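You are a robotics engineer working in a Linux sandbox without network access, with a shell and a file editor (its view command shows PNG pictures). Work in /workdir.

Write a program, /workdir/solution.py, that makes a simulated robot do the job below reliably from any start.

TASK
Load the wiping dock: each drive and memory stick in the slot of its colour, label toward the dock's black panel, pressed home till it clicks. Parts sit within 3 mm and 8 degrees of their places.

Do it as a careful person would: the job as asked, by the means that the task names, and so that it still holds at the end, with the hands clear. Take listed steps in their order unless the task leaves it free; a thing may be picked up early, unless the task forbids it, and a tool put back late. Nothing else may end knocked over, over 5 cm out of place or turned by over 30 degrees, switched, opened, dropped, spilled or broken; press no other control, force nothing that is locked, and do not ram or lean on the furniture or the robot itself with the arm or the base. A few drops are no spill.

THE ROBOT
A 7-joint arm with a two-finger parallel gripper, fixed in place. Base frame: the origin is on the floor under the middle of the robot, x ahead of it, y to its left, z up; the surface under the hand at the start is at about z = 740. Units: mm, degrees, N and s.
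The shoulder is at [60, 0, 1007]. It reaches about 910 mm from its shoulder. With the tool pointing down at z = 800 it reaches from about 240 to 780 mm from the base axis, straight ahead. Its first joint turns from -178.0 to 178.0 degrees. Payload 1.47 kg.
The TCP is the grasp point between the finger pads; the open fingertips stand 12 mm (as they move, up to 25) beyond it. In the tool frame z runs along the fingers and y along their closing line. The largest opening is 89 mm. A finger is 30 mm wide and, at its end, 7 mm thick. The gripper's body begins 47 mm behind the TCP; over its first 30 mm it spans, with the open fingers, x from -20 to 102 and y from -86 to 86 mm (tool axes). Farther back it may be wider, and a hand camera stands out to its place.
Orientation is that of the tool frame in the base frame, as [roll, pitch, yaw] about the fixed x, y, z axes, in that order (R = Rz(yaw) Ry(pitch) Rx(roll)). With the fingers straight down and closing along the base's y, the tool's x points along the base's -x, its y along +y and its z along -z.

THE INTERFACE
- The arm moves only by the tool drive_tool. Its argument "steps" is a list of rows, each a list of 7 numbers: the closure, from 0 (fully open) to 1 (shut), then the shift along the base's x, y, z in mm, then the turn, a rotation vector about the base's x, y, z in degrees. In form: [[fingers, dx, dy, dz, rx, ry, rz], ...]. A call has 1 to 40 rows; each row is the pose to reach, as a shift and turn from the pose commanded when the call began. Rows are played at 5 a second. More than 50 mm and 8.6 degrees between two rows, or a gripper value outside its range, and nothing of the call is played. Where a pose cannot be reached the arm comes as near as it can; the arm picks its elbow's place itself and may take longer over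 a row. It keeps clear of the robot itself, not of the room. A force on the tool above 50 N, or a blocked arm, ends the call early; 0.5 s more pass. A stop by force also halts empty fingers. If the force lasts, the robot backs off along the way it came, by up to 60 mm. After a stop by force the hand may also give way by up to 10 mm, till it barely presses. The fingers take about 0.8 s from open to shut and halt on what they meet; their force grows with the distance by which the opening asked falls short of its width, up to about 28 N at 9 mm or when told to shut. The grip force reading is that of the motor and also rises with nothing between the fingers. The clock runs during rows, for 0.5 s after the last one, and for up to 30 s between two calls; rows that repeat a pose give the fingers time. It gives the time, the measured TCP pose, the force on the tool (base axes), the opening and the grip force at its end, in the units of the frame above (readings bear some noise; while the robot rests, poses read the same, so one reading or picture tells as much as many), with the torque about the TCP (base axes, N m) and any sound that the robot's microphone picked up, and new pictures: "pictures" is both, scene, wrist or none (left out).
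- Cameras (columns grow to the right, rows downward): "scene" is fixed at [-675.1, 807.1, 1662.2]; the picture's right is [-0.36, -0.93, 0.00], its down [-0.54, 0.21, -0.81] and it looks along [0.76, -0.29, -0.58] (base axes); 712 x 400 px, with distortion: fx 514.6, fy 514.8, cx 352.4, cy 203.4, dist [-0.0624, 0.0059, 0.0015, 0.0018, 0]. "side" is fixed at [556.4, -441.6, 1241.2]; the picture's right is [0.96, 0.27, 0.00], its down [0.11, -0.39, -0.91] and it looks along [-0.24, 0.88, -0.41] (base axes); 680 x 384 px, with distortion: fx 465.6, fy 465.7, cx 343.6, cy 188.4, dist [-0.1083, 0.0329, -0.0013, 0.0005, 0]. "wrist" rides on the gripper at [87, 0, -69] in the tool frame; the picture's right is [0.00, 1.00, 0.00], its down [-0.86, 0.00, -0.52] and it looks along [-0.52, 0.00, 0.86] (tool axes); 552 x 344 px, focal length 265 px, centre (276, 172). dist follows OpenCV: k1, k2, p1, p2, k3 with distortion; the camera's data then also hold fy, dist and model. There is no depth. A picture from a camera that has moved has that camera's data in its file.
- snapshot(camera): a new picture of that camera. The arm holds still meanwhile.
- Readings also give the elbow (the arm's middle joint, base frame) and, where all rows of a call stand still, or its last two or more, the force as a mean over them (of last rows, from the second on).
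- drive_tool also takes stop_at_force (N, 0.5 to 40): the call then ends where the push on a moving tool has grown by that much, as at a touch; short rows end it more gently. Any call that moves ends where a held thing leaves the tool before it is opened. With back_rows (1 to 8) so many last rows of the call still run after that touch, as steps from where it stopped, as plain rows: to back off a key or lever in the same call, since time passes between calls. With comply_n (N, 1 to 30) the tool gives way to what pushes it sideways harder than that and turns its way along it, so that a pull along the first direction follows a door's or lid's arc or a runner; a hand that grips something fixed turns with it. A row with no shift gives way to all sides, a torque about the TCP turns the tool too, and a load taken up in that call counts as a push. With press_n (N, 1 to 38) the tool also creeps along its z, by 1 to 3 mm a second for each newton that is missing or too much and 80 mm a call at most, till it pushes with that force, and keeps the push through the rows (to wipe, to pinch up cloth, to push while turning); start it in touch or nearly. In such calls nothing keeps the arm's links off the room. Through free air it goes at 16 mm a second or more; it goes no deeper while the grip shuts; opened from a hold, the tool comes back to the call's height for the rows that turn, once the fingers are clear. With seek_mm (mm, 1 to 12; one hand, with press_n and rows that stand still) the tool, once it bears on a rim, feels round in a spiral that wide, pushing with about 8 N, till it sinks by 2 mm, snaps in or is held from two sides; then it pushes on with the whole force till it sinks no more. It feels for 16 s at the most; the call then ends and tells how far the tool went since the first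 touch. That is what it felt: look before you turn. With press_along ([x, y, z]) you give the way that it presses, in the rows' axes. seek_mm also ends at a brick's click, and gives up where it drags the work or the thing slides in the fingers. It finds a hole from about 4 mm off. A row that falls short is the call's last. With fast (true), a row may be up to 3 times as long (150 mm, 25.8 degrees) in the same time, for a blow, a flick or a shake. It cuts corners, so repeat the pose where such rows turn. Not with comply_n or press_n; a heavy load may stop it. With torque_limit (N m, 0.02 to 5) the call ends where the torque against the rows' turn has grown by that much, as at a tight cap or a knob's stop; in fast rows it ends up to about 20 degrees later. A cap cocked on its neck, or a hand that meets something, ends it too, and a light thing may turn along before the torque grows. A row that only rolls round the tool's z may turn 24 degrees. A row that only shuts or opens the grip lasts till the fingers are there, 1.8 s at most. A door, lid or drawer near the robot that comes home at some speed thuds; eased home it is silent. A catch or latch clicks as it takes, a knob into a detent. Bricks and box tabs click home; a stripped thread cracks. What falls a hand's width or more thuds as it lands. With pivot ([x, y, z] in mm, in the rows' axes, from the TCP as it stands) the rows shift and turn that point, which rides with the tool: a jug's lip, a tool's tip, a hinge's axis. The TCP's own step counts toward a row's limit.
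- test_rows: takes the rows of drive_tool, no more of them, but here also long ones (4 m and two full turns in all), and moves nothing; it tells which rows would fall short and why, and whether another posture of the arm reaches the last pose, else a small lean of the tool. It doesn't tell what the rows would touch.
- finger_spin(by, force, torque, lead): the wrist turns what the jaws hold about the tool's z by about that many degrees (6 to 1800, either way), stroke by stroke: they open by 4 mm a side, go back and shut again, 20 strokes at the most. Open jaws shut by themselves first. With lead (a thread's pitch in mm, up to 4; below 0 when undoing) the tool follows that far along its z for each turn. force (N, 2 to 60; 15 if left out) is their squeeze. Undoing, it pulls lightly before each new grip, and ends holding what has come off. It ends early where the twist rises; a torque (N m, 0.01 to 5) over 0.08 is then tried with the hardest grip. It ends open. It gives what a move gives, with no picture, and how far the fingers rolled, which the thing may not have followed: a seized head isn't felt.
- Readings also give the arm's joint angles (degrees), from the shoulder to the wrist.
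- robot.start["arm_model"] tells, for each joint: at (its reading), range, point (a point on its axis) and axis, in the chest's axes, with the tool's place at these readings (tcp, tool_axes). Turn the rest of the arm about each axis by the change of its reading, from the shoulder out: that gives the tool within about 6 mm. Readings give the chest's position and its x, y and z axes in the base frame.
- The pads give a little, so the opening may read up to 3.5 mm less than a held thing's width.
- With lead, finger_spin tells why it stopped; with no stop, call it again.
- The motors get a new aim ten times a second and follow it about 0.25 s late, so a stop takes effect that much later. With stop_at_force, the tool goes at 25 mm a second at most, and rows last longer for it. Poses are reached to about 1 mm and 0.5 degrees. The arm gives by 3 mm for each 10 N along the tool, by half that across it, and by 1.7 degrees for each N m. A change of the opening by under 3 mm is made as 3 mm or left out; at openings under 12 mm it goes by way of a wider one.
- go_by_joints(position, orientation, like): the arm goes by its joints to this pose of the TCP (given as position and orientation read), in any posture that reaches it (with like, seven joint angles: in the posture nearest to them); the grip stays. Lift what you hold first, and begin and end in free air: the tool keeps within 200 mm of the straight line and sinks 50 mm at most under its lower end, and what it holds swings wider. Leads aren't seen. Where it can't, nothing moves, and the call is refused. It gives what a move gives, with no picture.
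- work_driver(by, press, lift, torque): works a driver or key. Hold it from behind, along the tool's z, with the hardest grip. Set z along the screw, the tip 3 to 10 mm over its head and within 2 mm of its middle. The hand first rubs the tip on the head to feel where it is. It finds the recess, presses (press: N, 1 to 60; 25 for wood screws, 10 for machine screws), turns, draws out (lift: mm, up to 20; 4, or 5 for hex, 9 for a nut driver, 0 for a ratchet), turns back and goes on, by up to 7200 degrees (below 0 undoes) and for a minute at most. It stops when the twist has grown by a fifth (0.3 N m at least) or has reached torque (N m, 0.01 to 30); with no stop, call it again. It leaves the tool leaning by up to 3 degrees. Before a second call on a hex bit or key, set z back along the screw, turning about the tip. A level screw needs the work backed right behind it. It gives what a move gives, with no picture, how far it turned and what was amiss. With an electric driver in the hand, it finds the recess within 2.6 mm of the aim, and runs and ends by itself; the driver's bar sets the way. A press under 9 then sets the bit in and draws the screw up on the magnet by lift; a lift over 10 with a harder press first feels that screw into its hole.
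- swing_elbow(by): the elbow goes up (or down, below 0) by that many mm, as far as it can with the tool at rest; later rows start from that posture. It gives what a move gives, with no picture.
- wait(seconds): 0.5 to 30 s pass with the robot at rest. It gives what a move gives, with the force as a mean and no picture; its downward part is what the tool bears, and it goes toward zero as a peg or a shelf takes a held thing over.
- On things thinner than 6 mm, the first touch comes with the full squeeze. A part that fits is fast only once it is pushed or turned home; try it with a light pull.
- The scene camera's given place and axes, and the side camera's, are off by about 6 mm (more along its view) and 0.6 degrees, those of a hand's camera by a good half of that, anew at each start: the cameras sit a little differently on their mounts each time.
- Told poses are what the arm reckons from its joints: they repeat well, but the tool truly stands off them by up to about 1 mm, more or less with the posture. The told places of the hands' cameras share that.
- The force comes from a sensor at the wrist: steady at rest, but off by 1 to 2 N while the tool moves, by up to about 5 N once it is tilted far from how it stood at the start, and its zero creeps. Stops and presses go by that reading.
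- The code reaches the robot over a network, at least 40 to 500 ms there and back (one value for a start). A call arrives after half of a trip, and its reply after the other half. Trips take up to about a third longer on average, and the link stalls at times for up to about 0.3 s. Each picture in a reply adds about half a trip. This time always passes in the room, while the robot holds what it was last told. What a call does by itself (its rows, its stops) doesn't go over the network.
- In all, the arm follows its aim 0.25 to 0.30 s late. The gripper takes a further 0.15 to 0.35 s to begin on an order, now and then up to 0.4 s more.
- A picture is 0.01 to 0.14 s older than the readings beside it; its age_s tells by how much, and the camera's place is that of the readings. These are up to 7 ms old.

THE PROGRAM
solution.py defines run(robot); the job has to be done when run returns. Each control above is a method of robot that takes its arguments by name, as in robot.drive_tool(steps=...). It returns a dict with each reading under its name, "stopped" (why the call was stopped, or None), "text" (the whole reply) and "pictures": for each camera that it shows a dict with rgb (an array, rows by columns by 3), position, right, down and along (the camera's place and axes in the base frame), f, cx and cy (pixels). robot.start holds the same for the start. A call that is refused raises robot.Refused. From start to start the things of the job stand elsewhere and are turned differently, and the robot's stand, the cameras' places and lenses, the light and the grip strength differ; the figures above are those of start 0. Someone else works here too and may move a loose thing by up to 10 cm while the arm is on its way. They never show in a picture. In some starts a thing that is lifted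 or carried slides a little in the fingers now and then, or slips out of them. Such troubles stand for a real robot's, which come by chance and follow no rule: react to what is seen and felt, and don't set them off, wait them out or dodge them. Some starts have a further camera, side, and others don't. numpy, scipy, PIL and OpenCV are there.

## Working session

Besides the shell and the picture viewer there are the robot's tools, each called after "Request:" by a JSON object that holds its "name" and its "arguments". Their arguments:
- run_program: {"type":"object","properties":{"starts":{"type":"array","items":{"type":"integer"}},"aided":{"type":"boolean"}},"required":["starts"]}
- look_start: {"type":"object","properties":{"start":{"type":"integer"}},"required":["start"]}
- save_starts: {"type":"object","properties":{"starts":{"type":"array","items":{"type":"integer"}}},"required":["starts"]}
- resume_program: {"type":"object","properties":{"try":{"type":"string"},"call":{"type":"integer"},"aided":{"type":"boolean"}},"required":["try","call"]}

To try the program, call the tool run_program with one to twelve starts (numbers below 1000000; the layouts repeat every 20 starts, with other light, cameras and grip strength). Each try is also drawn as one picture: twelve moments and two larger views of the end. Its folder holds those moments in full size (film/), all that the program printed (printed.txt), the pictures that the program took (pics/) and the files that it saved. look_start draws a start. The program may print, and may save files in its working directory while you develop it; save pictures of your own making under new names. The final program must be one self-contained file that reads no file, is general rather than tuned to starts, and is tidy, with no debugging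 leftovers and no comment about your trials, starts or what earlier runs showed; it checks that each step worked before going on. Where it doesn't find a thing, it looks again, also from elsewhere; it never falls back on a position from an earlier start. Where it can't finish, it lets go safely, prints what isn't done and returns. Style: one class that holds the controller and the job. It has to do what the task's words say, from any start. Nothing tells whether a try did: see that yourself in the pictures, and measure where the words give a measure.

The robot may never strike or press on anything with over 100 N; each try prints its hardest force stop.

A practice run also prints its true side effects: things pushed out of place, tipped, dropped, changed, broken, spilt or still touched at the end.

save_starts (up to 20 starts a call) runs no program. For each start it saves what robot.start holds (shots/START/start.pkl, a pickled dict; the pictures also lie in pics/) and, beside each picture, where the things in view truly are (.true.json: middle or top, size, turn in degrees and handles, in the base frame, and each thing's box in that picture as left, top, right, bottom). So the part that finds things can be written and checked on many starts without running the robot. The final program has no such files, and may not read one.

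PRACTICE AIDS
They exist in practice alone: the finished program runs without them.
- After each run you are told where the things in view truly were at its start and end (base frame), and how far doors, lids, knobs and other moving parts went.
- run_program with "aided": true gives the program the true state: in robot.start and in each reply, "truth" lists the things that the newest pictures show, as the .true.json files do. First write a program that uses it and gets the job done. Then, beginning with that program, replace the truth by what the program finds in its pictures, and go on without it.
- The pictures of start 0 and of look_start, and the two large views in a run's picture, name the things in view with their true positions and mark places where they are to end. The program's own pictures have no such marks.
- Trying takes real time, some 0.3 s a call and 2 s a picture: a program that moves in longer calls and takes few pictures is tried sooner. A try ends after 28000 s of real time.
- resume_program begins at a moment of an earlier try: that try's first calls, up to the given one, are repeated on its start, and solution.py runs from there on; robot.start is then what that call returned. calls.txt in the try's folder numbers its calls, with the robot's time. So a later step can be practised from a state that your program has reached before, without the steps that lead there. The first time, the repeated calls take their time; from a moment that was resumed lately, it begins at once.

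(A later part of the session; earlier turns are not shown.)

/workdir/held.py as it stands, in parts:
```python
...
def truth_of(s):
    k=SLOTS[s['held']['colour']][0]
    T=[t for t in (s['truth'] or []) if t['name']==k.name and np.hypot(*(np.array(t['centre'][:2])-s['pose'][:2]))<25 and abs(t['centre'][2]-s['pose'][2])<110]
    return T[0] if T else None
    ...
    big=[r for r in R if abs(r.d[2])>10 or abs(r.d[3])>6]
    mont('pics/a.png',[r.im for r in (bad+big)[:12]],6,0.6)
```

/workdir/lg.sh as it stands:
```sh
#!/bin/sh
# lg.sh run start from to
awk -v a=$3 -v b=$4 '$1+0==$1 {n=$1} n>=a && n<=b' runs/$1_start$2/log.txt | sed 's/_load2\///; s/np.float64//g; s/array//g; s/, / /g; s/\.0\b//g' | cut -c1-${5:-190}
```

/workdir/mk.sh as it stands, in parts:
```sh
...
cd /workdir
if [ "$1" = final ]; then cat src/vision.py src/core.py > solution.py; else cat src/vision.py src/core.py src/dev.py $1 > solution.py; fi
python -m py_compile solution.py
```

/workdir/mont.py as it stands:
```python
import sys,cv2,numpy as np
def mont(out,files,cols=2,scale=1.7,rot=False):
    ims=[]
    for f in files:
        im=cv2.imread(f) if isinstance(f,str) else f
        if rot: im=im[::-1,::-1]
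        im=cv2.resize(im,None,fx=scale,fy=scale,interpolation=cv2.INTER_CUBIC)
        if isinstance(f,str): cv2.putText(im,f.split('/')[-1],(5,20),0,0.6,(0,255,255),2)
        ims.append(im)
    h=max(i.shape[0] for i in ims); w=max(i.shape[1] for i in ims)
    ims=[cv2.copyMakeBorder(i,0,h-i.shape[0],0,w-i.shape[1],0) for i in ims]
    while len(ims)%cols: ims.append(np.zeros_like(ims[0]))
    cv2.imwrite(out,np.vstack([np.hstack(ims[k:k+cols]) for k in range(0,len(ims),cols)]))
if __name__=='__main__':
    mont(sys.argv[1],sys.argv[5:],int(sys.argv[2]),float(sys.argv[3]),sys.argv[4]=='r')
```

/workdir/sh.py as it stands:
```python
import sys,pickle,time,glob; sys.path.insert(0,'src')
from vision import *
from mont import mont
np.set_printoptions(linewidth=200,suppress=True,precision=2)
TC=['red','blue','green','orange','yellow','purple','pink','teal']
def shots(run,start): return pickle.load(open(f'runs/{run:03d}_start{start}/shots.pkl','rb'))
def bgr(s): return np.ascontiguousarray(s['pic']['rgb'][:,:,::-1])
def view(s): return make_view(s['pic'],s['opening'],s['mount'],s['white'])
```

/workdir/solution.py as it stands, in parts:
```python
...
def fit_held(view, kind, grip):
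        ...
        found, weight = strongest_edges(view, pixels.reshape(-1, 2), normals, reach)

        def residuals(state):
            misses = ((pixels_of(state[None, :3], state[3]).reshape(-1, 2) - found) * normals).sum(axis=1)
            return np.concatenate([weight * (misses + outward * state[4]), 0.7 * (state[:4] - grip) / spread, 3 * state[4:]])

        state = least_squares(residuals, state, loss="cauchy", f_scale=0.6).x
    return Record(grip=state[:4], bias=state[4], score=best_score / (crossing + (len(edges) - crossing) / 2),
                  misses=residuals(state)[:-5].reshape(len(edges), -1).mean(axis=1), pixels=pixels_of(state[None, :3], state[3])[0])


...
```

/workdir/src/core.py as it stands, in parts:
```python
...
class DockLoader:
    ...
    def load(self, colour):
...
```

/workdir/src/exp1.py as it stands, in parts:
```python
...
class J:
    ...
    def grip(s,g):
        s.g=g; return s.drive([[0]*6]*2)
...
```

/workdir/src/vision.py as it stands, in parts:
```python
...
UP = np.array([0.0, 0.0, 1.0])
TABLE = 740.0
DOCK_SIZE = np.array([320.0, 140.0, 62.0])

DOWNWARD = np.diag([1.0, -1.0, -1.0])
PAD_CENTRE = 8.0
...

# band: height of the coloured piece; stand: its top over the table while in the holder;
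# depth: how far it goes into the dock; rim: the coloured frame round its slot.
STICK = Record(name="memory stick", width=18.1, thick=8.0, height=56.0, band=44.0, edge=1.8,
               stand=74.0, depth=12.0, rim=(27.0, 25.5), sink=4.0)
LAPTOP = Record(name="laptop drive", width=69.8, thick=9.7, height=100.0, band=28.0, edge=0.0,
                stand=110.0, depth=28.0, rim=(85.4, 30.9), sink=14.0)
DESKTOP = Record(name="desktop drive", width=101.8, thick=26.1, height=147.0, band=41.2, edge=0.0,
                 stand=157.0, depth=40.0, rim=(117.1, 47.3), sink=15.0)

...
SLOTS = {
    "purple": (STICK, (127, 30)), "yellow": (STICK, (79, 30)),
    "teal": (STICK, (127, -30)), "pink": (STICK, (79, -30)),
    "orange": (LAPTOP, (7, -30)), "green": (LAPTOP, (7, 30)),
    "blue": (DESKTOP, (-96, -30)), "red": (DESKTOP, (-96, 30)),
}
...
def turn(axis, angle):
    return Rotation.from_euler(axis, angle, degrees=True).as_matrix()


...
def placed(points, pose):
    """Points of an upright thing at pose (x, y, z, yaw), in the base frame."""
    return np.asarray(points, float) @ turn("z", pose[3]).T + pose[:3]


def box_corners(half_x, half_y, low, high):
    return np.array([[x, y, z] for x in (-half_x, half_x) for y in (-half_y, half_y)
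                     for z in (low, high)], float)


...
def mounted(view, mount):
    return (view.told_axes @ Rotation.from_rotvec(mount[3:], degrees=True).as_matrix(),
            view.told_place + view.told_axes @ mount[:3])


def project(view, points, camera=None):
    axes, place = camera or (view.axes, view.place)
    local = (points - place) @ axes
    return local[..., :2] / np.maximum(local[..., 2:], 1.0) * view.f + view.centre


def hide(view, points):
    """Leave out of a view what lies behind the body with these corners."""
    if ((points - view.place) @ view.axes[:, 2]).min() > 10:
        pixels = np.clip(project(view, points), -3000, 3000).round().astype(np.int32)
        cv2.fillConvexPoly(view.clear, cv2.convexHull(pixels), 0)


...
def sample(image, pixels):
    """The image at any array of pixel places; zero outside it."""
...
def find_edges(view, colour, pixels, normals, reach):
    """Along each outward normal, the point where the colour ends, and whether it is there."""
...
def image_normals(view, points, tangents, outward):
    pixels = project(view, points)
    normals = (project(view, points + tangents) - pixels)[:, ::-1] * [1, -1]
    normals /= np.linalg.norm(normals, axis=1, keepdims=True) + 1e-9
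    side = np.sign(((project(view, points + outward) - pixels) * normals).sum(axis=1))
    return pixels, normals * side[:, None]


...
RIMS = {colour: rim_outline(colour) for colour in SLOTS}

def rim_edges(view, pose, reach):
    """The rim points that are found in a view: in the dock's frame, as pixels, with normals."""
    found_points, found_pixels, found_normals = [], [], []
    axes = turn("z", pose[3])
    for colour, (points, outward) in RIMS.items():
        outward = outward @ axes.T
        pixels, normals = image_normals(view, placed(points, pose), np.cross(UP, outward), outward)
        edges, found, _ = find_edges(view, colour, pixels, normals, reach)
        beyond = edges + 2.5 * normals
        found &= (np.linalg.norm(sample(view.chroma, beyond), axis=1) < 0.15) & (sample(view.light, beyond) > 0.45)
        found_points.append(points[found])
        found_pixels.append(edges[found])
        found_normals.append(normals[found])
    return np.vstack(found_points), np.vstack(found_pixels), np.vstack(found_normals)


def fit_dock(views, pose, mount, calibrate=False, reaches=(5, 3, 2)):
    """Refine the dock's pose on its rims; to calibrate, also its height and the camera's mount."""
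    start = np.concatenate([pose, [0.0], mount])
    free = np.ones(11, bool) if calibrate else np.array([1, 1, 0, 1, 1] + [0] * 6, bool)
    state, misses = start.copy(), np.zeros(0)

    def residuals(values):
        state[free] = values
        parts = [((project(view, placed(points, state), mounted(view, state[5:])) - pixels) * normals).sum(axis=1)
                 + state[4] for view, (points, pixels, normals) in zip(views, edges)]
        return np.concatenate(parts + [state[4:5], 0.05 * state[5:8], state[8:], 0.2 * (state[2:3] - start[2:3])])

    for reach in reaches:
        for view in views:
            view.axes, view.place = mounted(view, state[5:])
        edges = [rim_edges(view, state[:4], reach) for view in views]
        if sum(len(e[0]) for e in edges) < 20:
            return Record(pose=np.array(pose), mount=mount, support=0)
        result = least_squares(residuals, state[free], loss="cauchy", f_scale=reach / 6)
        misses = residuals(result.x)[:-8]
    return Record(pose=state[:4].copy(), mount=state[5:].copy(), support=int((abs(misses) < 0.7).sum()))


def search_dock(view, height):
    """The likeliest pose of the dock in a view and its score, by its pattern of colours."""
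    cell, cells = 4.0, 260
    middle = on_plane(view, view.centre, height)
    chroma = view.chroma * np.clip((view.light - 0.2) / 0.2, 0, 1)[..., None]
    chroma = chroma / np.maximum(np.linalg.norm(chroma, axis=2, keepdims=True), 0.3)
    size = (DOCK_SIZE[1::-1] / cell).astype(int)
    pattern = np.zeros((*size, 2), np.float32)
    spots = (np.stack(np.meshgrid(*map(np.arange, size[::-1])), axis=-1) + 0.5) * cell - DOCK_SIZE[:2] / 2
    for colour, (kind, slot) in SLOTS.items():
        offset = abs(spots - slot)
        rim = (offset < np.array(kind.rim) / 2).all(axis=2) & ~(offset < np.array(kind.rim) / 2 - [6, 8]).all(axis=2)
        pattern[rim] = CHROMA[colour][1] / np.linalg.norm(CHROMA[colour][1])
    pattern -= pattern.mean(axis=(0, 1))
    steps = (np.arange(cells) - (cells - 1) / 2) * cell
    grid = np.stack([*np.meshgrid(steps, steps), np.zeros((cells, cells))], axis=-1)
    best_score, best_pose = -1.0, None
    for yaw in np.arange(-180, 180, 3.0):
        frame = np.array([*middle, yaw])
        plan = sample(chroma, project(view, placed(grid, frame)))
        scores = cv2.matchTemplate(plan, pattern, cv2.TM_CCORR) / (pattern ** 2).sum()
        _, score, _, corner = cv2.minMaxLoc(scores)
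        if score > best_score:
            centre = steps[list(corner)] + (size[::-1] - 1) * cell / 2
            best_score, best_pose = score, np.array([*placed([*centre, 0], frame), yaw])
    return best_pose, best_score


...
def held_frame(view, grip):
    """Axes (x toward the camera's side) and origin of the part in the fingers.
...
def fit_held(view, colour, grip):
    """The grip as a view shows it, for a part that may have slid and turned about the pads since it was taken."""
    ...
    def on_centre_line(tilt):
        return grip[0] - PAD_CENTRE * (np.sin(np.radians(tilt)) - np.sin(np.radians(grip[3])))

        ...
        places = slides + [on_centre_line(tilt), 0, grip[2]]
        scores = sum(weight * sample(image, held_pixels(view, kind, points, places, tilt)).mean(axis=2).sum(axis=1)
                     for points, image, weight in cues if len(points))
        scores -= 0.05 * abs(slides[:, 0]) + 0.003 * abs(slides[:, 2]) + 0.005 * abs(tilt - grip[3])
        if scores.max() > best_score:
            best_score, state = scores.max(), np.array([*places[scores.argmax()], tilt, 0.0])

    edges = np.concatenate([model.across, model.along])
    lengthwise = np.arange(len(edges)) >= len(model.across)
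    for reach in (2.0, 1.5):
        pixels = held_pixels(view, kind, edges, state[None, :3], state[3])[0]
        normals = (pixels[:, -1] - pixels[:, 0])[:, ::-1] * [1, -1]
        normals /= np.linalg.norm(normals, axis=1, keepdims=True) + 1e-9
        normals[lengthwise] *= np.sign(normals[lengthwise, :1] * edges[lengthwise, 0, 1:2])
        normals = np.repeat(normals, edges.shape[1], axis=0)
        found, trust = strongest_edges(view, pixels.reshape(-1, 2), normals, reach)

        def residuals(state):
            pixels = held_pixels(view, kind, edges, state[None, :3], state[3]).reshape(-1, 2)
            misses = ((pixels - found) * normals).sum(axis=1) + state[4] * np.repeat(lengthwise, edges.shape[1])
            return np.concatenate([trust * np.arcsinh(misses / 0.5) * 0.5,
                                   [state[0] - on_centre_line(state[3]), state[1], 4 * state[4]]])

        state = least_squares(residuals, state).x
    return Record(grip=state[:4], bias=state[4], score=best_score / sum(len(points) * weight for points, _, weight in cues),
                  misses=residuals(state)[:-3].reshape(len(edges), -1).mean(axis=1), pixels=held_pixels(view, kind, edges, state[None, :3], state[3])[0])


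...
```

```bash
cd /workdir && cat > held2.py <<'E'
from held import *
def foot(g,k): # foot place in the tool frame
    return (np.array([0,0,-k.height])-g[:3])@(turn('y',-g[3])@DOWNWARD).T
def job(a):
    name,s=a; c=s['held']['colour']; k=SLOTS[c][0]; v=view(s); t=truth_of(s); g0=s['held'].get('taken',s['held']['grip'])
    f=fit_held(v,c,g0); ax0,o0=held_frame(v,g0); ax,o=held_frame(v,f.grip)
    d=((o-ax[:,2]*k.height)-(o0-ax0[:,2]*k.height))@ax0
    tz=((o0-ax0[:,2]*k.height/2)-t['centre'])@ax0
    return Record(name=name,k=k.name,tag=s['tag'].split('/')[-1],d=d,dt=f.grip[3]-g0[3],t0=g0[3],still=t['tilt']<=1 and abs(tz[2])<6,ez=d[2]+tz[2],score=f.score)
if __name__=='__main__':
    J=[]
    for run in sys.argv[1:]:
      for d in sorted(glob.glob(f'runs/{run}_start*')):
        S=pickle.load(open(d+'/shots.pkl','rb'))
        for i,s in enumerate(S):
            if s['held'] and S[i-1]['tag'].split('/')[-1]!='enter' and truth_of(s) and not '007_start2' in d: J.append((d[5:8]+'/'+d.split('start')[1]+'/'+str(i),s))
    R=Pool(2).map(job,J)
    for k in (STICK,LAPTOP,DESKTOP):
      for tag in sorted({r.tag for r in R}):
        G=[r for r in R if r.k==k.name and r.tag==tag and r.still]
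        if G:
            A=np.array([[r.d[0],r.d[1],r.ez,r.dt] for r in G]); print(k.name,tag,len(G),'foot x,y,z,tilt med',np.median(A,0).round(1),'sd',A.std(0).round(1),'max',abs(A).max(0).round(1),'score %.2f'%min(r.score for r in G))
E
python held2.py 006 007; ./lg.sh 007 5 96 125 150 | grep -i "push\|ease" | tail -8
```

```text
memory stick carry 28 foot x,y,z,tilt med [ 0.1  0.1 -0.   0.3] sd [1.1 0.3 1.3 1.4] max [4.  0.7 5.1 4.2] score 0.71
memory stick enter 28 foot x,y,z,tilt med [0.  0.1 0.2 0.5] sd [0.6 0.2 1.  0.9] max [1.1 0.7 2.  2. ] score 0.75
memory stick pick 29 foot x,y,z,tilt med [ 0.5 -0.1 -0.3 -0.9] sd [1.9 0.3 1.2 2.6] max [6.  0.9 2.7 7.3] score 0.66
laptop drive carry 11 foot x,y,z,tilt med [-0.5  0.2  1.7  0.9] sd [0.5 0.2 0.8 0.2] max [1.2 0.3 2.7 1.2] score 0.83
laptop drive enter 11 foot x,y,z,tilt med [-0.4  0.2  1.7  0.8] sd [0.5 0.2 0.8 0.2] max [1.1 0.3 3.2 1.2] score 0.82
laptop drive pick 15 foot x,y,z,tilt med [-3.1  0.1  4.1  2.7] sd [0.5 0.2 0.9 0.3] max [3.7 0.3 5.5 3.2] score 0.81
desktop drive carry 12 foot x,y,z,tilt med [-0.5  0.1  0.2  0.1] sd [0.6 0.3 0.7 0.2] max [1.4 0.5 1.9 0.4] score 0.70
desktop drive enter 5 foot x,y,z,tilt med [ 0.2 -0.   0.3  0.2] sd [1.2 0.2 0.9 0.5] max [1.9 0.4 1.9 0.9] score 0.71
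desktop drive pick 14 foot x,y,z,tilt med [-1.1  0.   0.2  0.4] sd [1.  0.3 0.7 0.4] max [2.7 0.5 1.2 0.8] score 0.71
108 205.3 enter/push 1 [394.6 278.9 846.8] [-179.8 -12 129.1] F [-1.3 -0.8 3.9] T [-0.12 0.09 0.01] op 8.8 27.8  
109 206.5 press_home/push 1 [394.8 278.6 845.7] [-179.9 -12.1 129.1] F [-2.3 0 6.6] T [-0.1 0.14 0.02] op 8.8 27.7  
110 207.7 press_home/push 1 [394.9 278.6 845] [-179.9 -12 129.1] F [-2.5 -1.8 11.4] T [-0.17 0.15 0.01] op 8.8 27.4  
111 208.9 press_home/push 1 [394.7 278.3 841.1] [179.8 -12 129.1] F [-1 0.1 8.1] T [-0.06 0.09 0.01] op 8.8 27.5  ['heard: snap']
112 210.1 press_home/ease_off 1 [394.5 278.3 841] [179.7 -11.9 129.1] F [1.7 0.8 3.5] T [-0.03 -0.01 0.02] op 8.8 27.7  
113 211.4 press_home/ease_off 1 [394.4 278.3 841] [179.7 -11.9 129.1] F [2.9 1.6 1.1] T [0 -0.08 0.02] op 8.8 27.9  
114 212.7 press_home/ease_off 1 [394.4 278.2 841] [179.6 -11.9 129.1] F [2.6 1.5 1] T [0.02 -0.1 0.01] op 8.8 28.1  
115 213.9 press_home/ease_off 1 [394.6 278.2 841] [179.7 -12.1 129.2] F [1.4 2.4 1.6] T [0.1 -0.01 0.02] op 8.8 28  
```

```bash
cd /workdir && cp src/core.py src/core_v1.py.bak && python - <<'E'
import re
s=open('src/vision.py').read()
s=s.replace("""# band: height of the coloured piece; stand: its top over the table while in the holder;
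# depth: how far it goes into the dock; rim: the coloured frame round its slot.""",
"""# band: height of the coloured piece; stand: its top over the table while in the holder;
# depth: how far it goes into the dock; rim: the coloured frame round its slot;
# sink: how far under its top the TCP takes it.""")
s=s.replace("rim=(27.0, 25.5), sink=4.0)","rim=(27.0, 25.5), sink=10.0)").replace("sink=14.0)","sink=27.0)").replace("sink=15.0)","sink=21.0)")
s=s.replace("""DOCK_SIZE = np.array([320.0, 140.0, 62.0])
""","""DOCK_SIZE = np.array([320.0, 140.0, 62.0])
HOLDER_HEIGHT = 30.0
""")
old=s[s.index("def rim_edges"):s.index("def search_dock")]
new='''def rim_edges(view, pose, reach):
    """The rim points that are found in a view (in the dock's frame, as pixels, with normals) and how many should be."""
    found_points, found_pixels, found_normals, in_view = [], [], [], 0
    axes = turn("z", pose[3])
    for colour, (points, outward) in RIMS.items():
        outward = outward @ axes.T
        pixels, normals = image_normals(view, placed(points, pose), np.cross(UP, outward), outward)
        edges, found, seen = find_edges(view, colour, pixels, normals, reach)
        beyond = edges + 2.5 * normals
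        found &= (np.linalg.norm(sample(view.chroma, beyond), axis=1) < 0.15) & (sample(view.light, beyond) > 0.45)
        found_points.append(points[found])
        found_pixels.append(edges[found])
        found_normals.append(normals[found])
        in_view += seen.sum()
    return np.vstack(found_points), np.vstack(found_pixels), np.vstack(found_normals), in_view


def fit_dock(views, pose, mount, calibrate=False, reaches=(5, 3, 2)):
    """Refine the dock's pose on its rims; to calibrate, also its height and the camera's mount.

    Also tells how many rim points are in view and how many of them support the pose.
    """
    start = np.concatenate([pose, [0.0], mount])
    free = np.ones(11, bool) if calibrate else np.array([1, 1, 0, 1, 1] + [0] * 6, bool)
    firmness = np.array([0.2, 0.2, 0.2, 0.6, 1, 0.05, 0.05, 0.05, 1, 1, 1])
    state = start.copy()

    def residuals(values):
        state[free] = values
        parts = [((project(view, placed(points, state), mounted(view, state[5:])) - pixels) * normals).sum(axis=1)
                 + state[4] for view, (points, pixels, normals, _) in zip(views, edges)]
        return np.concatenate(parts + [firmness * (state - start)])

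    for reach in reaches:
        for view in views:
            view.axes, view.place = mounted(view, state[5:])
        edges = [rim_edges(view, state[:4], reach) for view in views]
        in_view = sum(e[3] for e in edges)
        if sum(len(e[0]) for e in edges) < 12:
            return Record(pose=np.array(pose), mount=mount, support=0, in_view=in_view)
        result = least_squares(residuals, state[free], loss="cauchy", f_scale=reach / 6)
        misses = residuals(result.x)[:-len(state)]
    return Record(pose=state[:4].copy(), mount=state[5:].copy(), support=(abs(misses) < 0.7).sum(), in_view=in_view)


'''
s=s.replace(old,new)
s=s.replace("""    lengthwise = np.arange(len(edges)) >= len(model.across)
    for reach""","""    lengthwise = np.arange(len(edges)) >= len(model.across)
    rough = state
    for reach""")
s=s.replace("""                                   [state[0] - on_centre_line(state[3]), state[1], 4 * state[4]]])""",
"""                                   [state[0] - on_centre_line(state[3]), state[1], 4 * state[4]],
                                   0.3 * (state - rough)[2:4]])""")
s=s.replace("misses=residuals(state)[:-3]","misses=residuals(state)[:-5]")
open('src/vision.py','w').write(s)
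E
cat > dock2.py <<'E'
from held import *
def prep(s,dock):
    v=view(s)
    for c in s['loaded']:
        k,slot=SLOTS[c]; hide(v,placed(box_corners(k.width/2+1,k.thick/2+1,k.depth-k.height,1),np.array([*placed([*slot,k.height-k.depth],dock),dock[3]])))
    if s['held']:
        k=SLOTS[s['held']['colour']][0]; g=fit_held(v,s['held']['colour'],s['held'].get('taken',s['held']['grip'])).grip
        ax,o=held_frame(v,g); hide(v,box_corners(k.width/2+2,k.thick/2+1,-k.height-2,0)@ax.T+o)
    return v
def job(a):
    name,s=a; out=[]
    for d in ([0,0,0,0],[3,-2,0,0],[12,5,0,0],[-30,20,0,5],[0,60,0,0]):
        dock=s['dock']+d; f=fit_dock([prep(s,dock)],dock,s['mount']); out.append((f.support,f.in_view,np.linalg.norm((f.pose-s['dock'])[:2])))
    return Record(name=name,c=s['held']['colour'] if s['held'] else s['colour'],n=len(s['loaded']),tag=s['tag'].split('/')[-1],o=np.array(out))
if __name__=='__main__':
    J=[]
    for run in sys.argv[1:]:
      for d in sorted(glob.glob(f'runs/{run}_start*')):
        S=pickle.load(open(d+'/shots.pkl','rb'))
        for i,s in enumerate(S):
            if s['tag'].split('/')[-1] in('carry','enter') and S[i-1]['tag'].split('/')[-1]!='enter' and not '007_start2' in d: J.append((d[5:8]+'/'+d.split('start')[1]+'/'+str(i),s))
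    R=Pool(2).map(job,J)
    for tag in ('carry','enter'):
      for n in range(8):
        G=np.array([r.o for r in R if r.tag==tag and r.n==n])
        if len(G):
            sh=G[:,:,0]/np.maximum(G[:,:,1],1)
            print(tag,n,len(G),'inview',G[:,0,1].min(),np.median(G[:,0,1]),'share min',sh[:,:2].min(0),'med',np.median(sh[:,0]).round(2),'moved max',sh[:,2:].max(0),'err',G[:,:2,2].max(0))
E
python dock2.py 007
```

```text
carry 0 5 inview 119.0 138.0 share min [0.88 0.88] med 0.94 moved max [0.21 0.11 0.  ] err [0.56 0.56]
carry 1 5 inview 235.0 241.0 share min [0.85 0.86] med 0.87 moved max [0.12 0.35 0.05] err [0.92 0.92]
carry 2 5 inview 157.0 161.0 share min [0.97 0.97] med 0.98 moved max [0.12 0.31 0.  ] err [0.42 0.41]
carry 3 5 inview 139.0 156.0 share min [0.78 0.81] med 0.88 moved max [0.09 0.26 0.  ] err [0.62 0.67]
carry 4 7 inview 185.0 202.0 share min [0.84 0.85] med 0.85 moved max [0.07 0.36 0.07] err [0.78 0.74]
carry 5 5 inview 207.0 216.0 share min [0.76 0.79] med 0.86 moved max [0.   0.56 0.12] err [0.67 0.69]
carry 6 5 inview 74.0 133.0 share min [0.8  0.75] med 0.84 moved max [0.   0.46 0.  ] err [0.75 0.76]
carry 7 10 inview 1.0 50.0 share min [0. 0.] med 0.54 moved max [0.   0.46 0.  ] err [0.45 3.61]
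enter 0 5 inview 74.0 76.0 share min [0.96 0.96] med 1.0 moved max [0.24 0.   0.  ] err [0.59 0.6 ]
enter 1 5 inview 163.0 164.0 share min [0.99 0.99] med 1.0 moved max [0.   0.32 0.  ] err [0.52 0.53]
enter 2 5 inview 108.0 111.0 share min [1.   0.56] med 1.0 moved max [0. 0. 0.] err [0.59 3.36]
enter 3 5 inview 86.0 92.0 share min [0.99 0.98] med 1.0 moved max [0. 0. 0.] err [0.79 0.75]
enter 4 7 inview 142.0 152.0 share min [0.95 0.93] med 0.95 moved max [0.18 0.34 0.  ] err [0.56 0.55]
enter 5 5 inview 155.0 164.0 share min [0.85 0.85] med 0.93 moved max [0.   0.59 0.  ] err [0.44 0.44]
enter 6 5 inview 108.0 149.0 share min [0.84 0.82] med 0.9 moved max [0.13 0.65 0.67] err [0.42 0.49]
```

```bash
cd /workdir && cat > lay.py <<'E'
import json,glob,numpy as np,cv2
from sh import *
ims=[]
for k in range(20):
    T=[]
    for f in glob.glob(f'shots/{k}/pics/*.true.json'):
        x=json.load(open(f)); x=x if isinstance(x,list) else x['things']
        T+=[t for t in x if not any(t['centre']==u['centre'] for u in T)]
    im=np.full((330,330,3),255,np.uint8); P=lambda p:(np.array([p[...,0]+150,950-p[...,1]]).T*0.3).round().astype(np.int32)
    for t in T:
        c=placed([[a*t['size'][0]/2,b*t['size'][1]/2,0] for a,b in((1,1),(1,-1),(-1,-1),(-1,1))],np.array([*t['centre'],t['yaw']]))
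        cv2.polylines(im,[P(c)],True,(0,0,255) if 'leaf' in t['name'] else (0,0,0),1)
    cv2.circle(im,tuple(P(np.array([60,0]))),5,(255,0,0),-1); cv2.putText(im,str(k),(5,20),0,.7,(255,0,0),2); ims.append(im)
mont('pics/a.png',ims,5,1.0)
E
python lay.py
```

```text
(no output)
```

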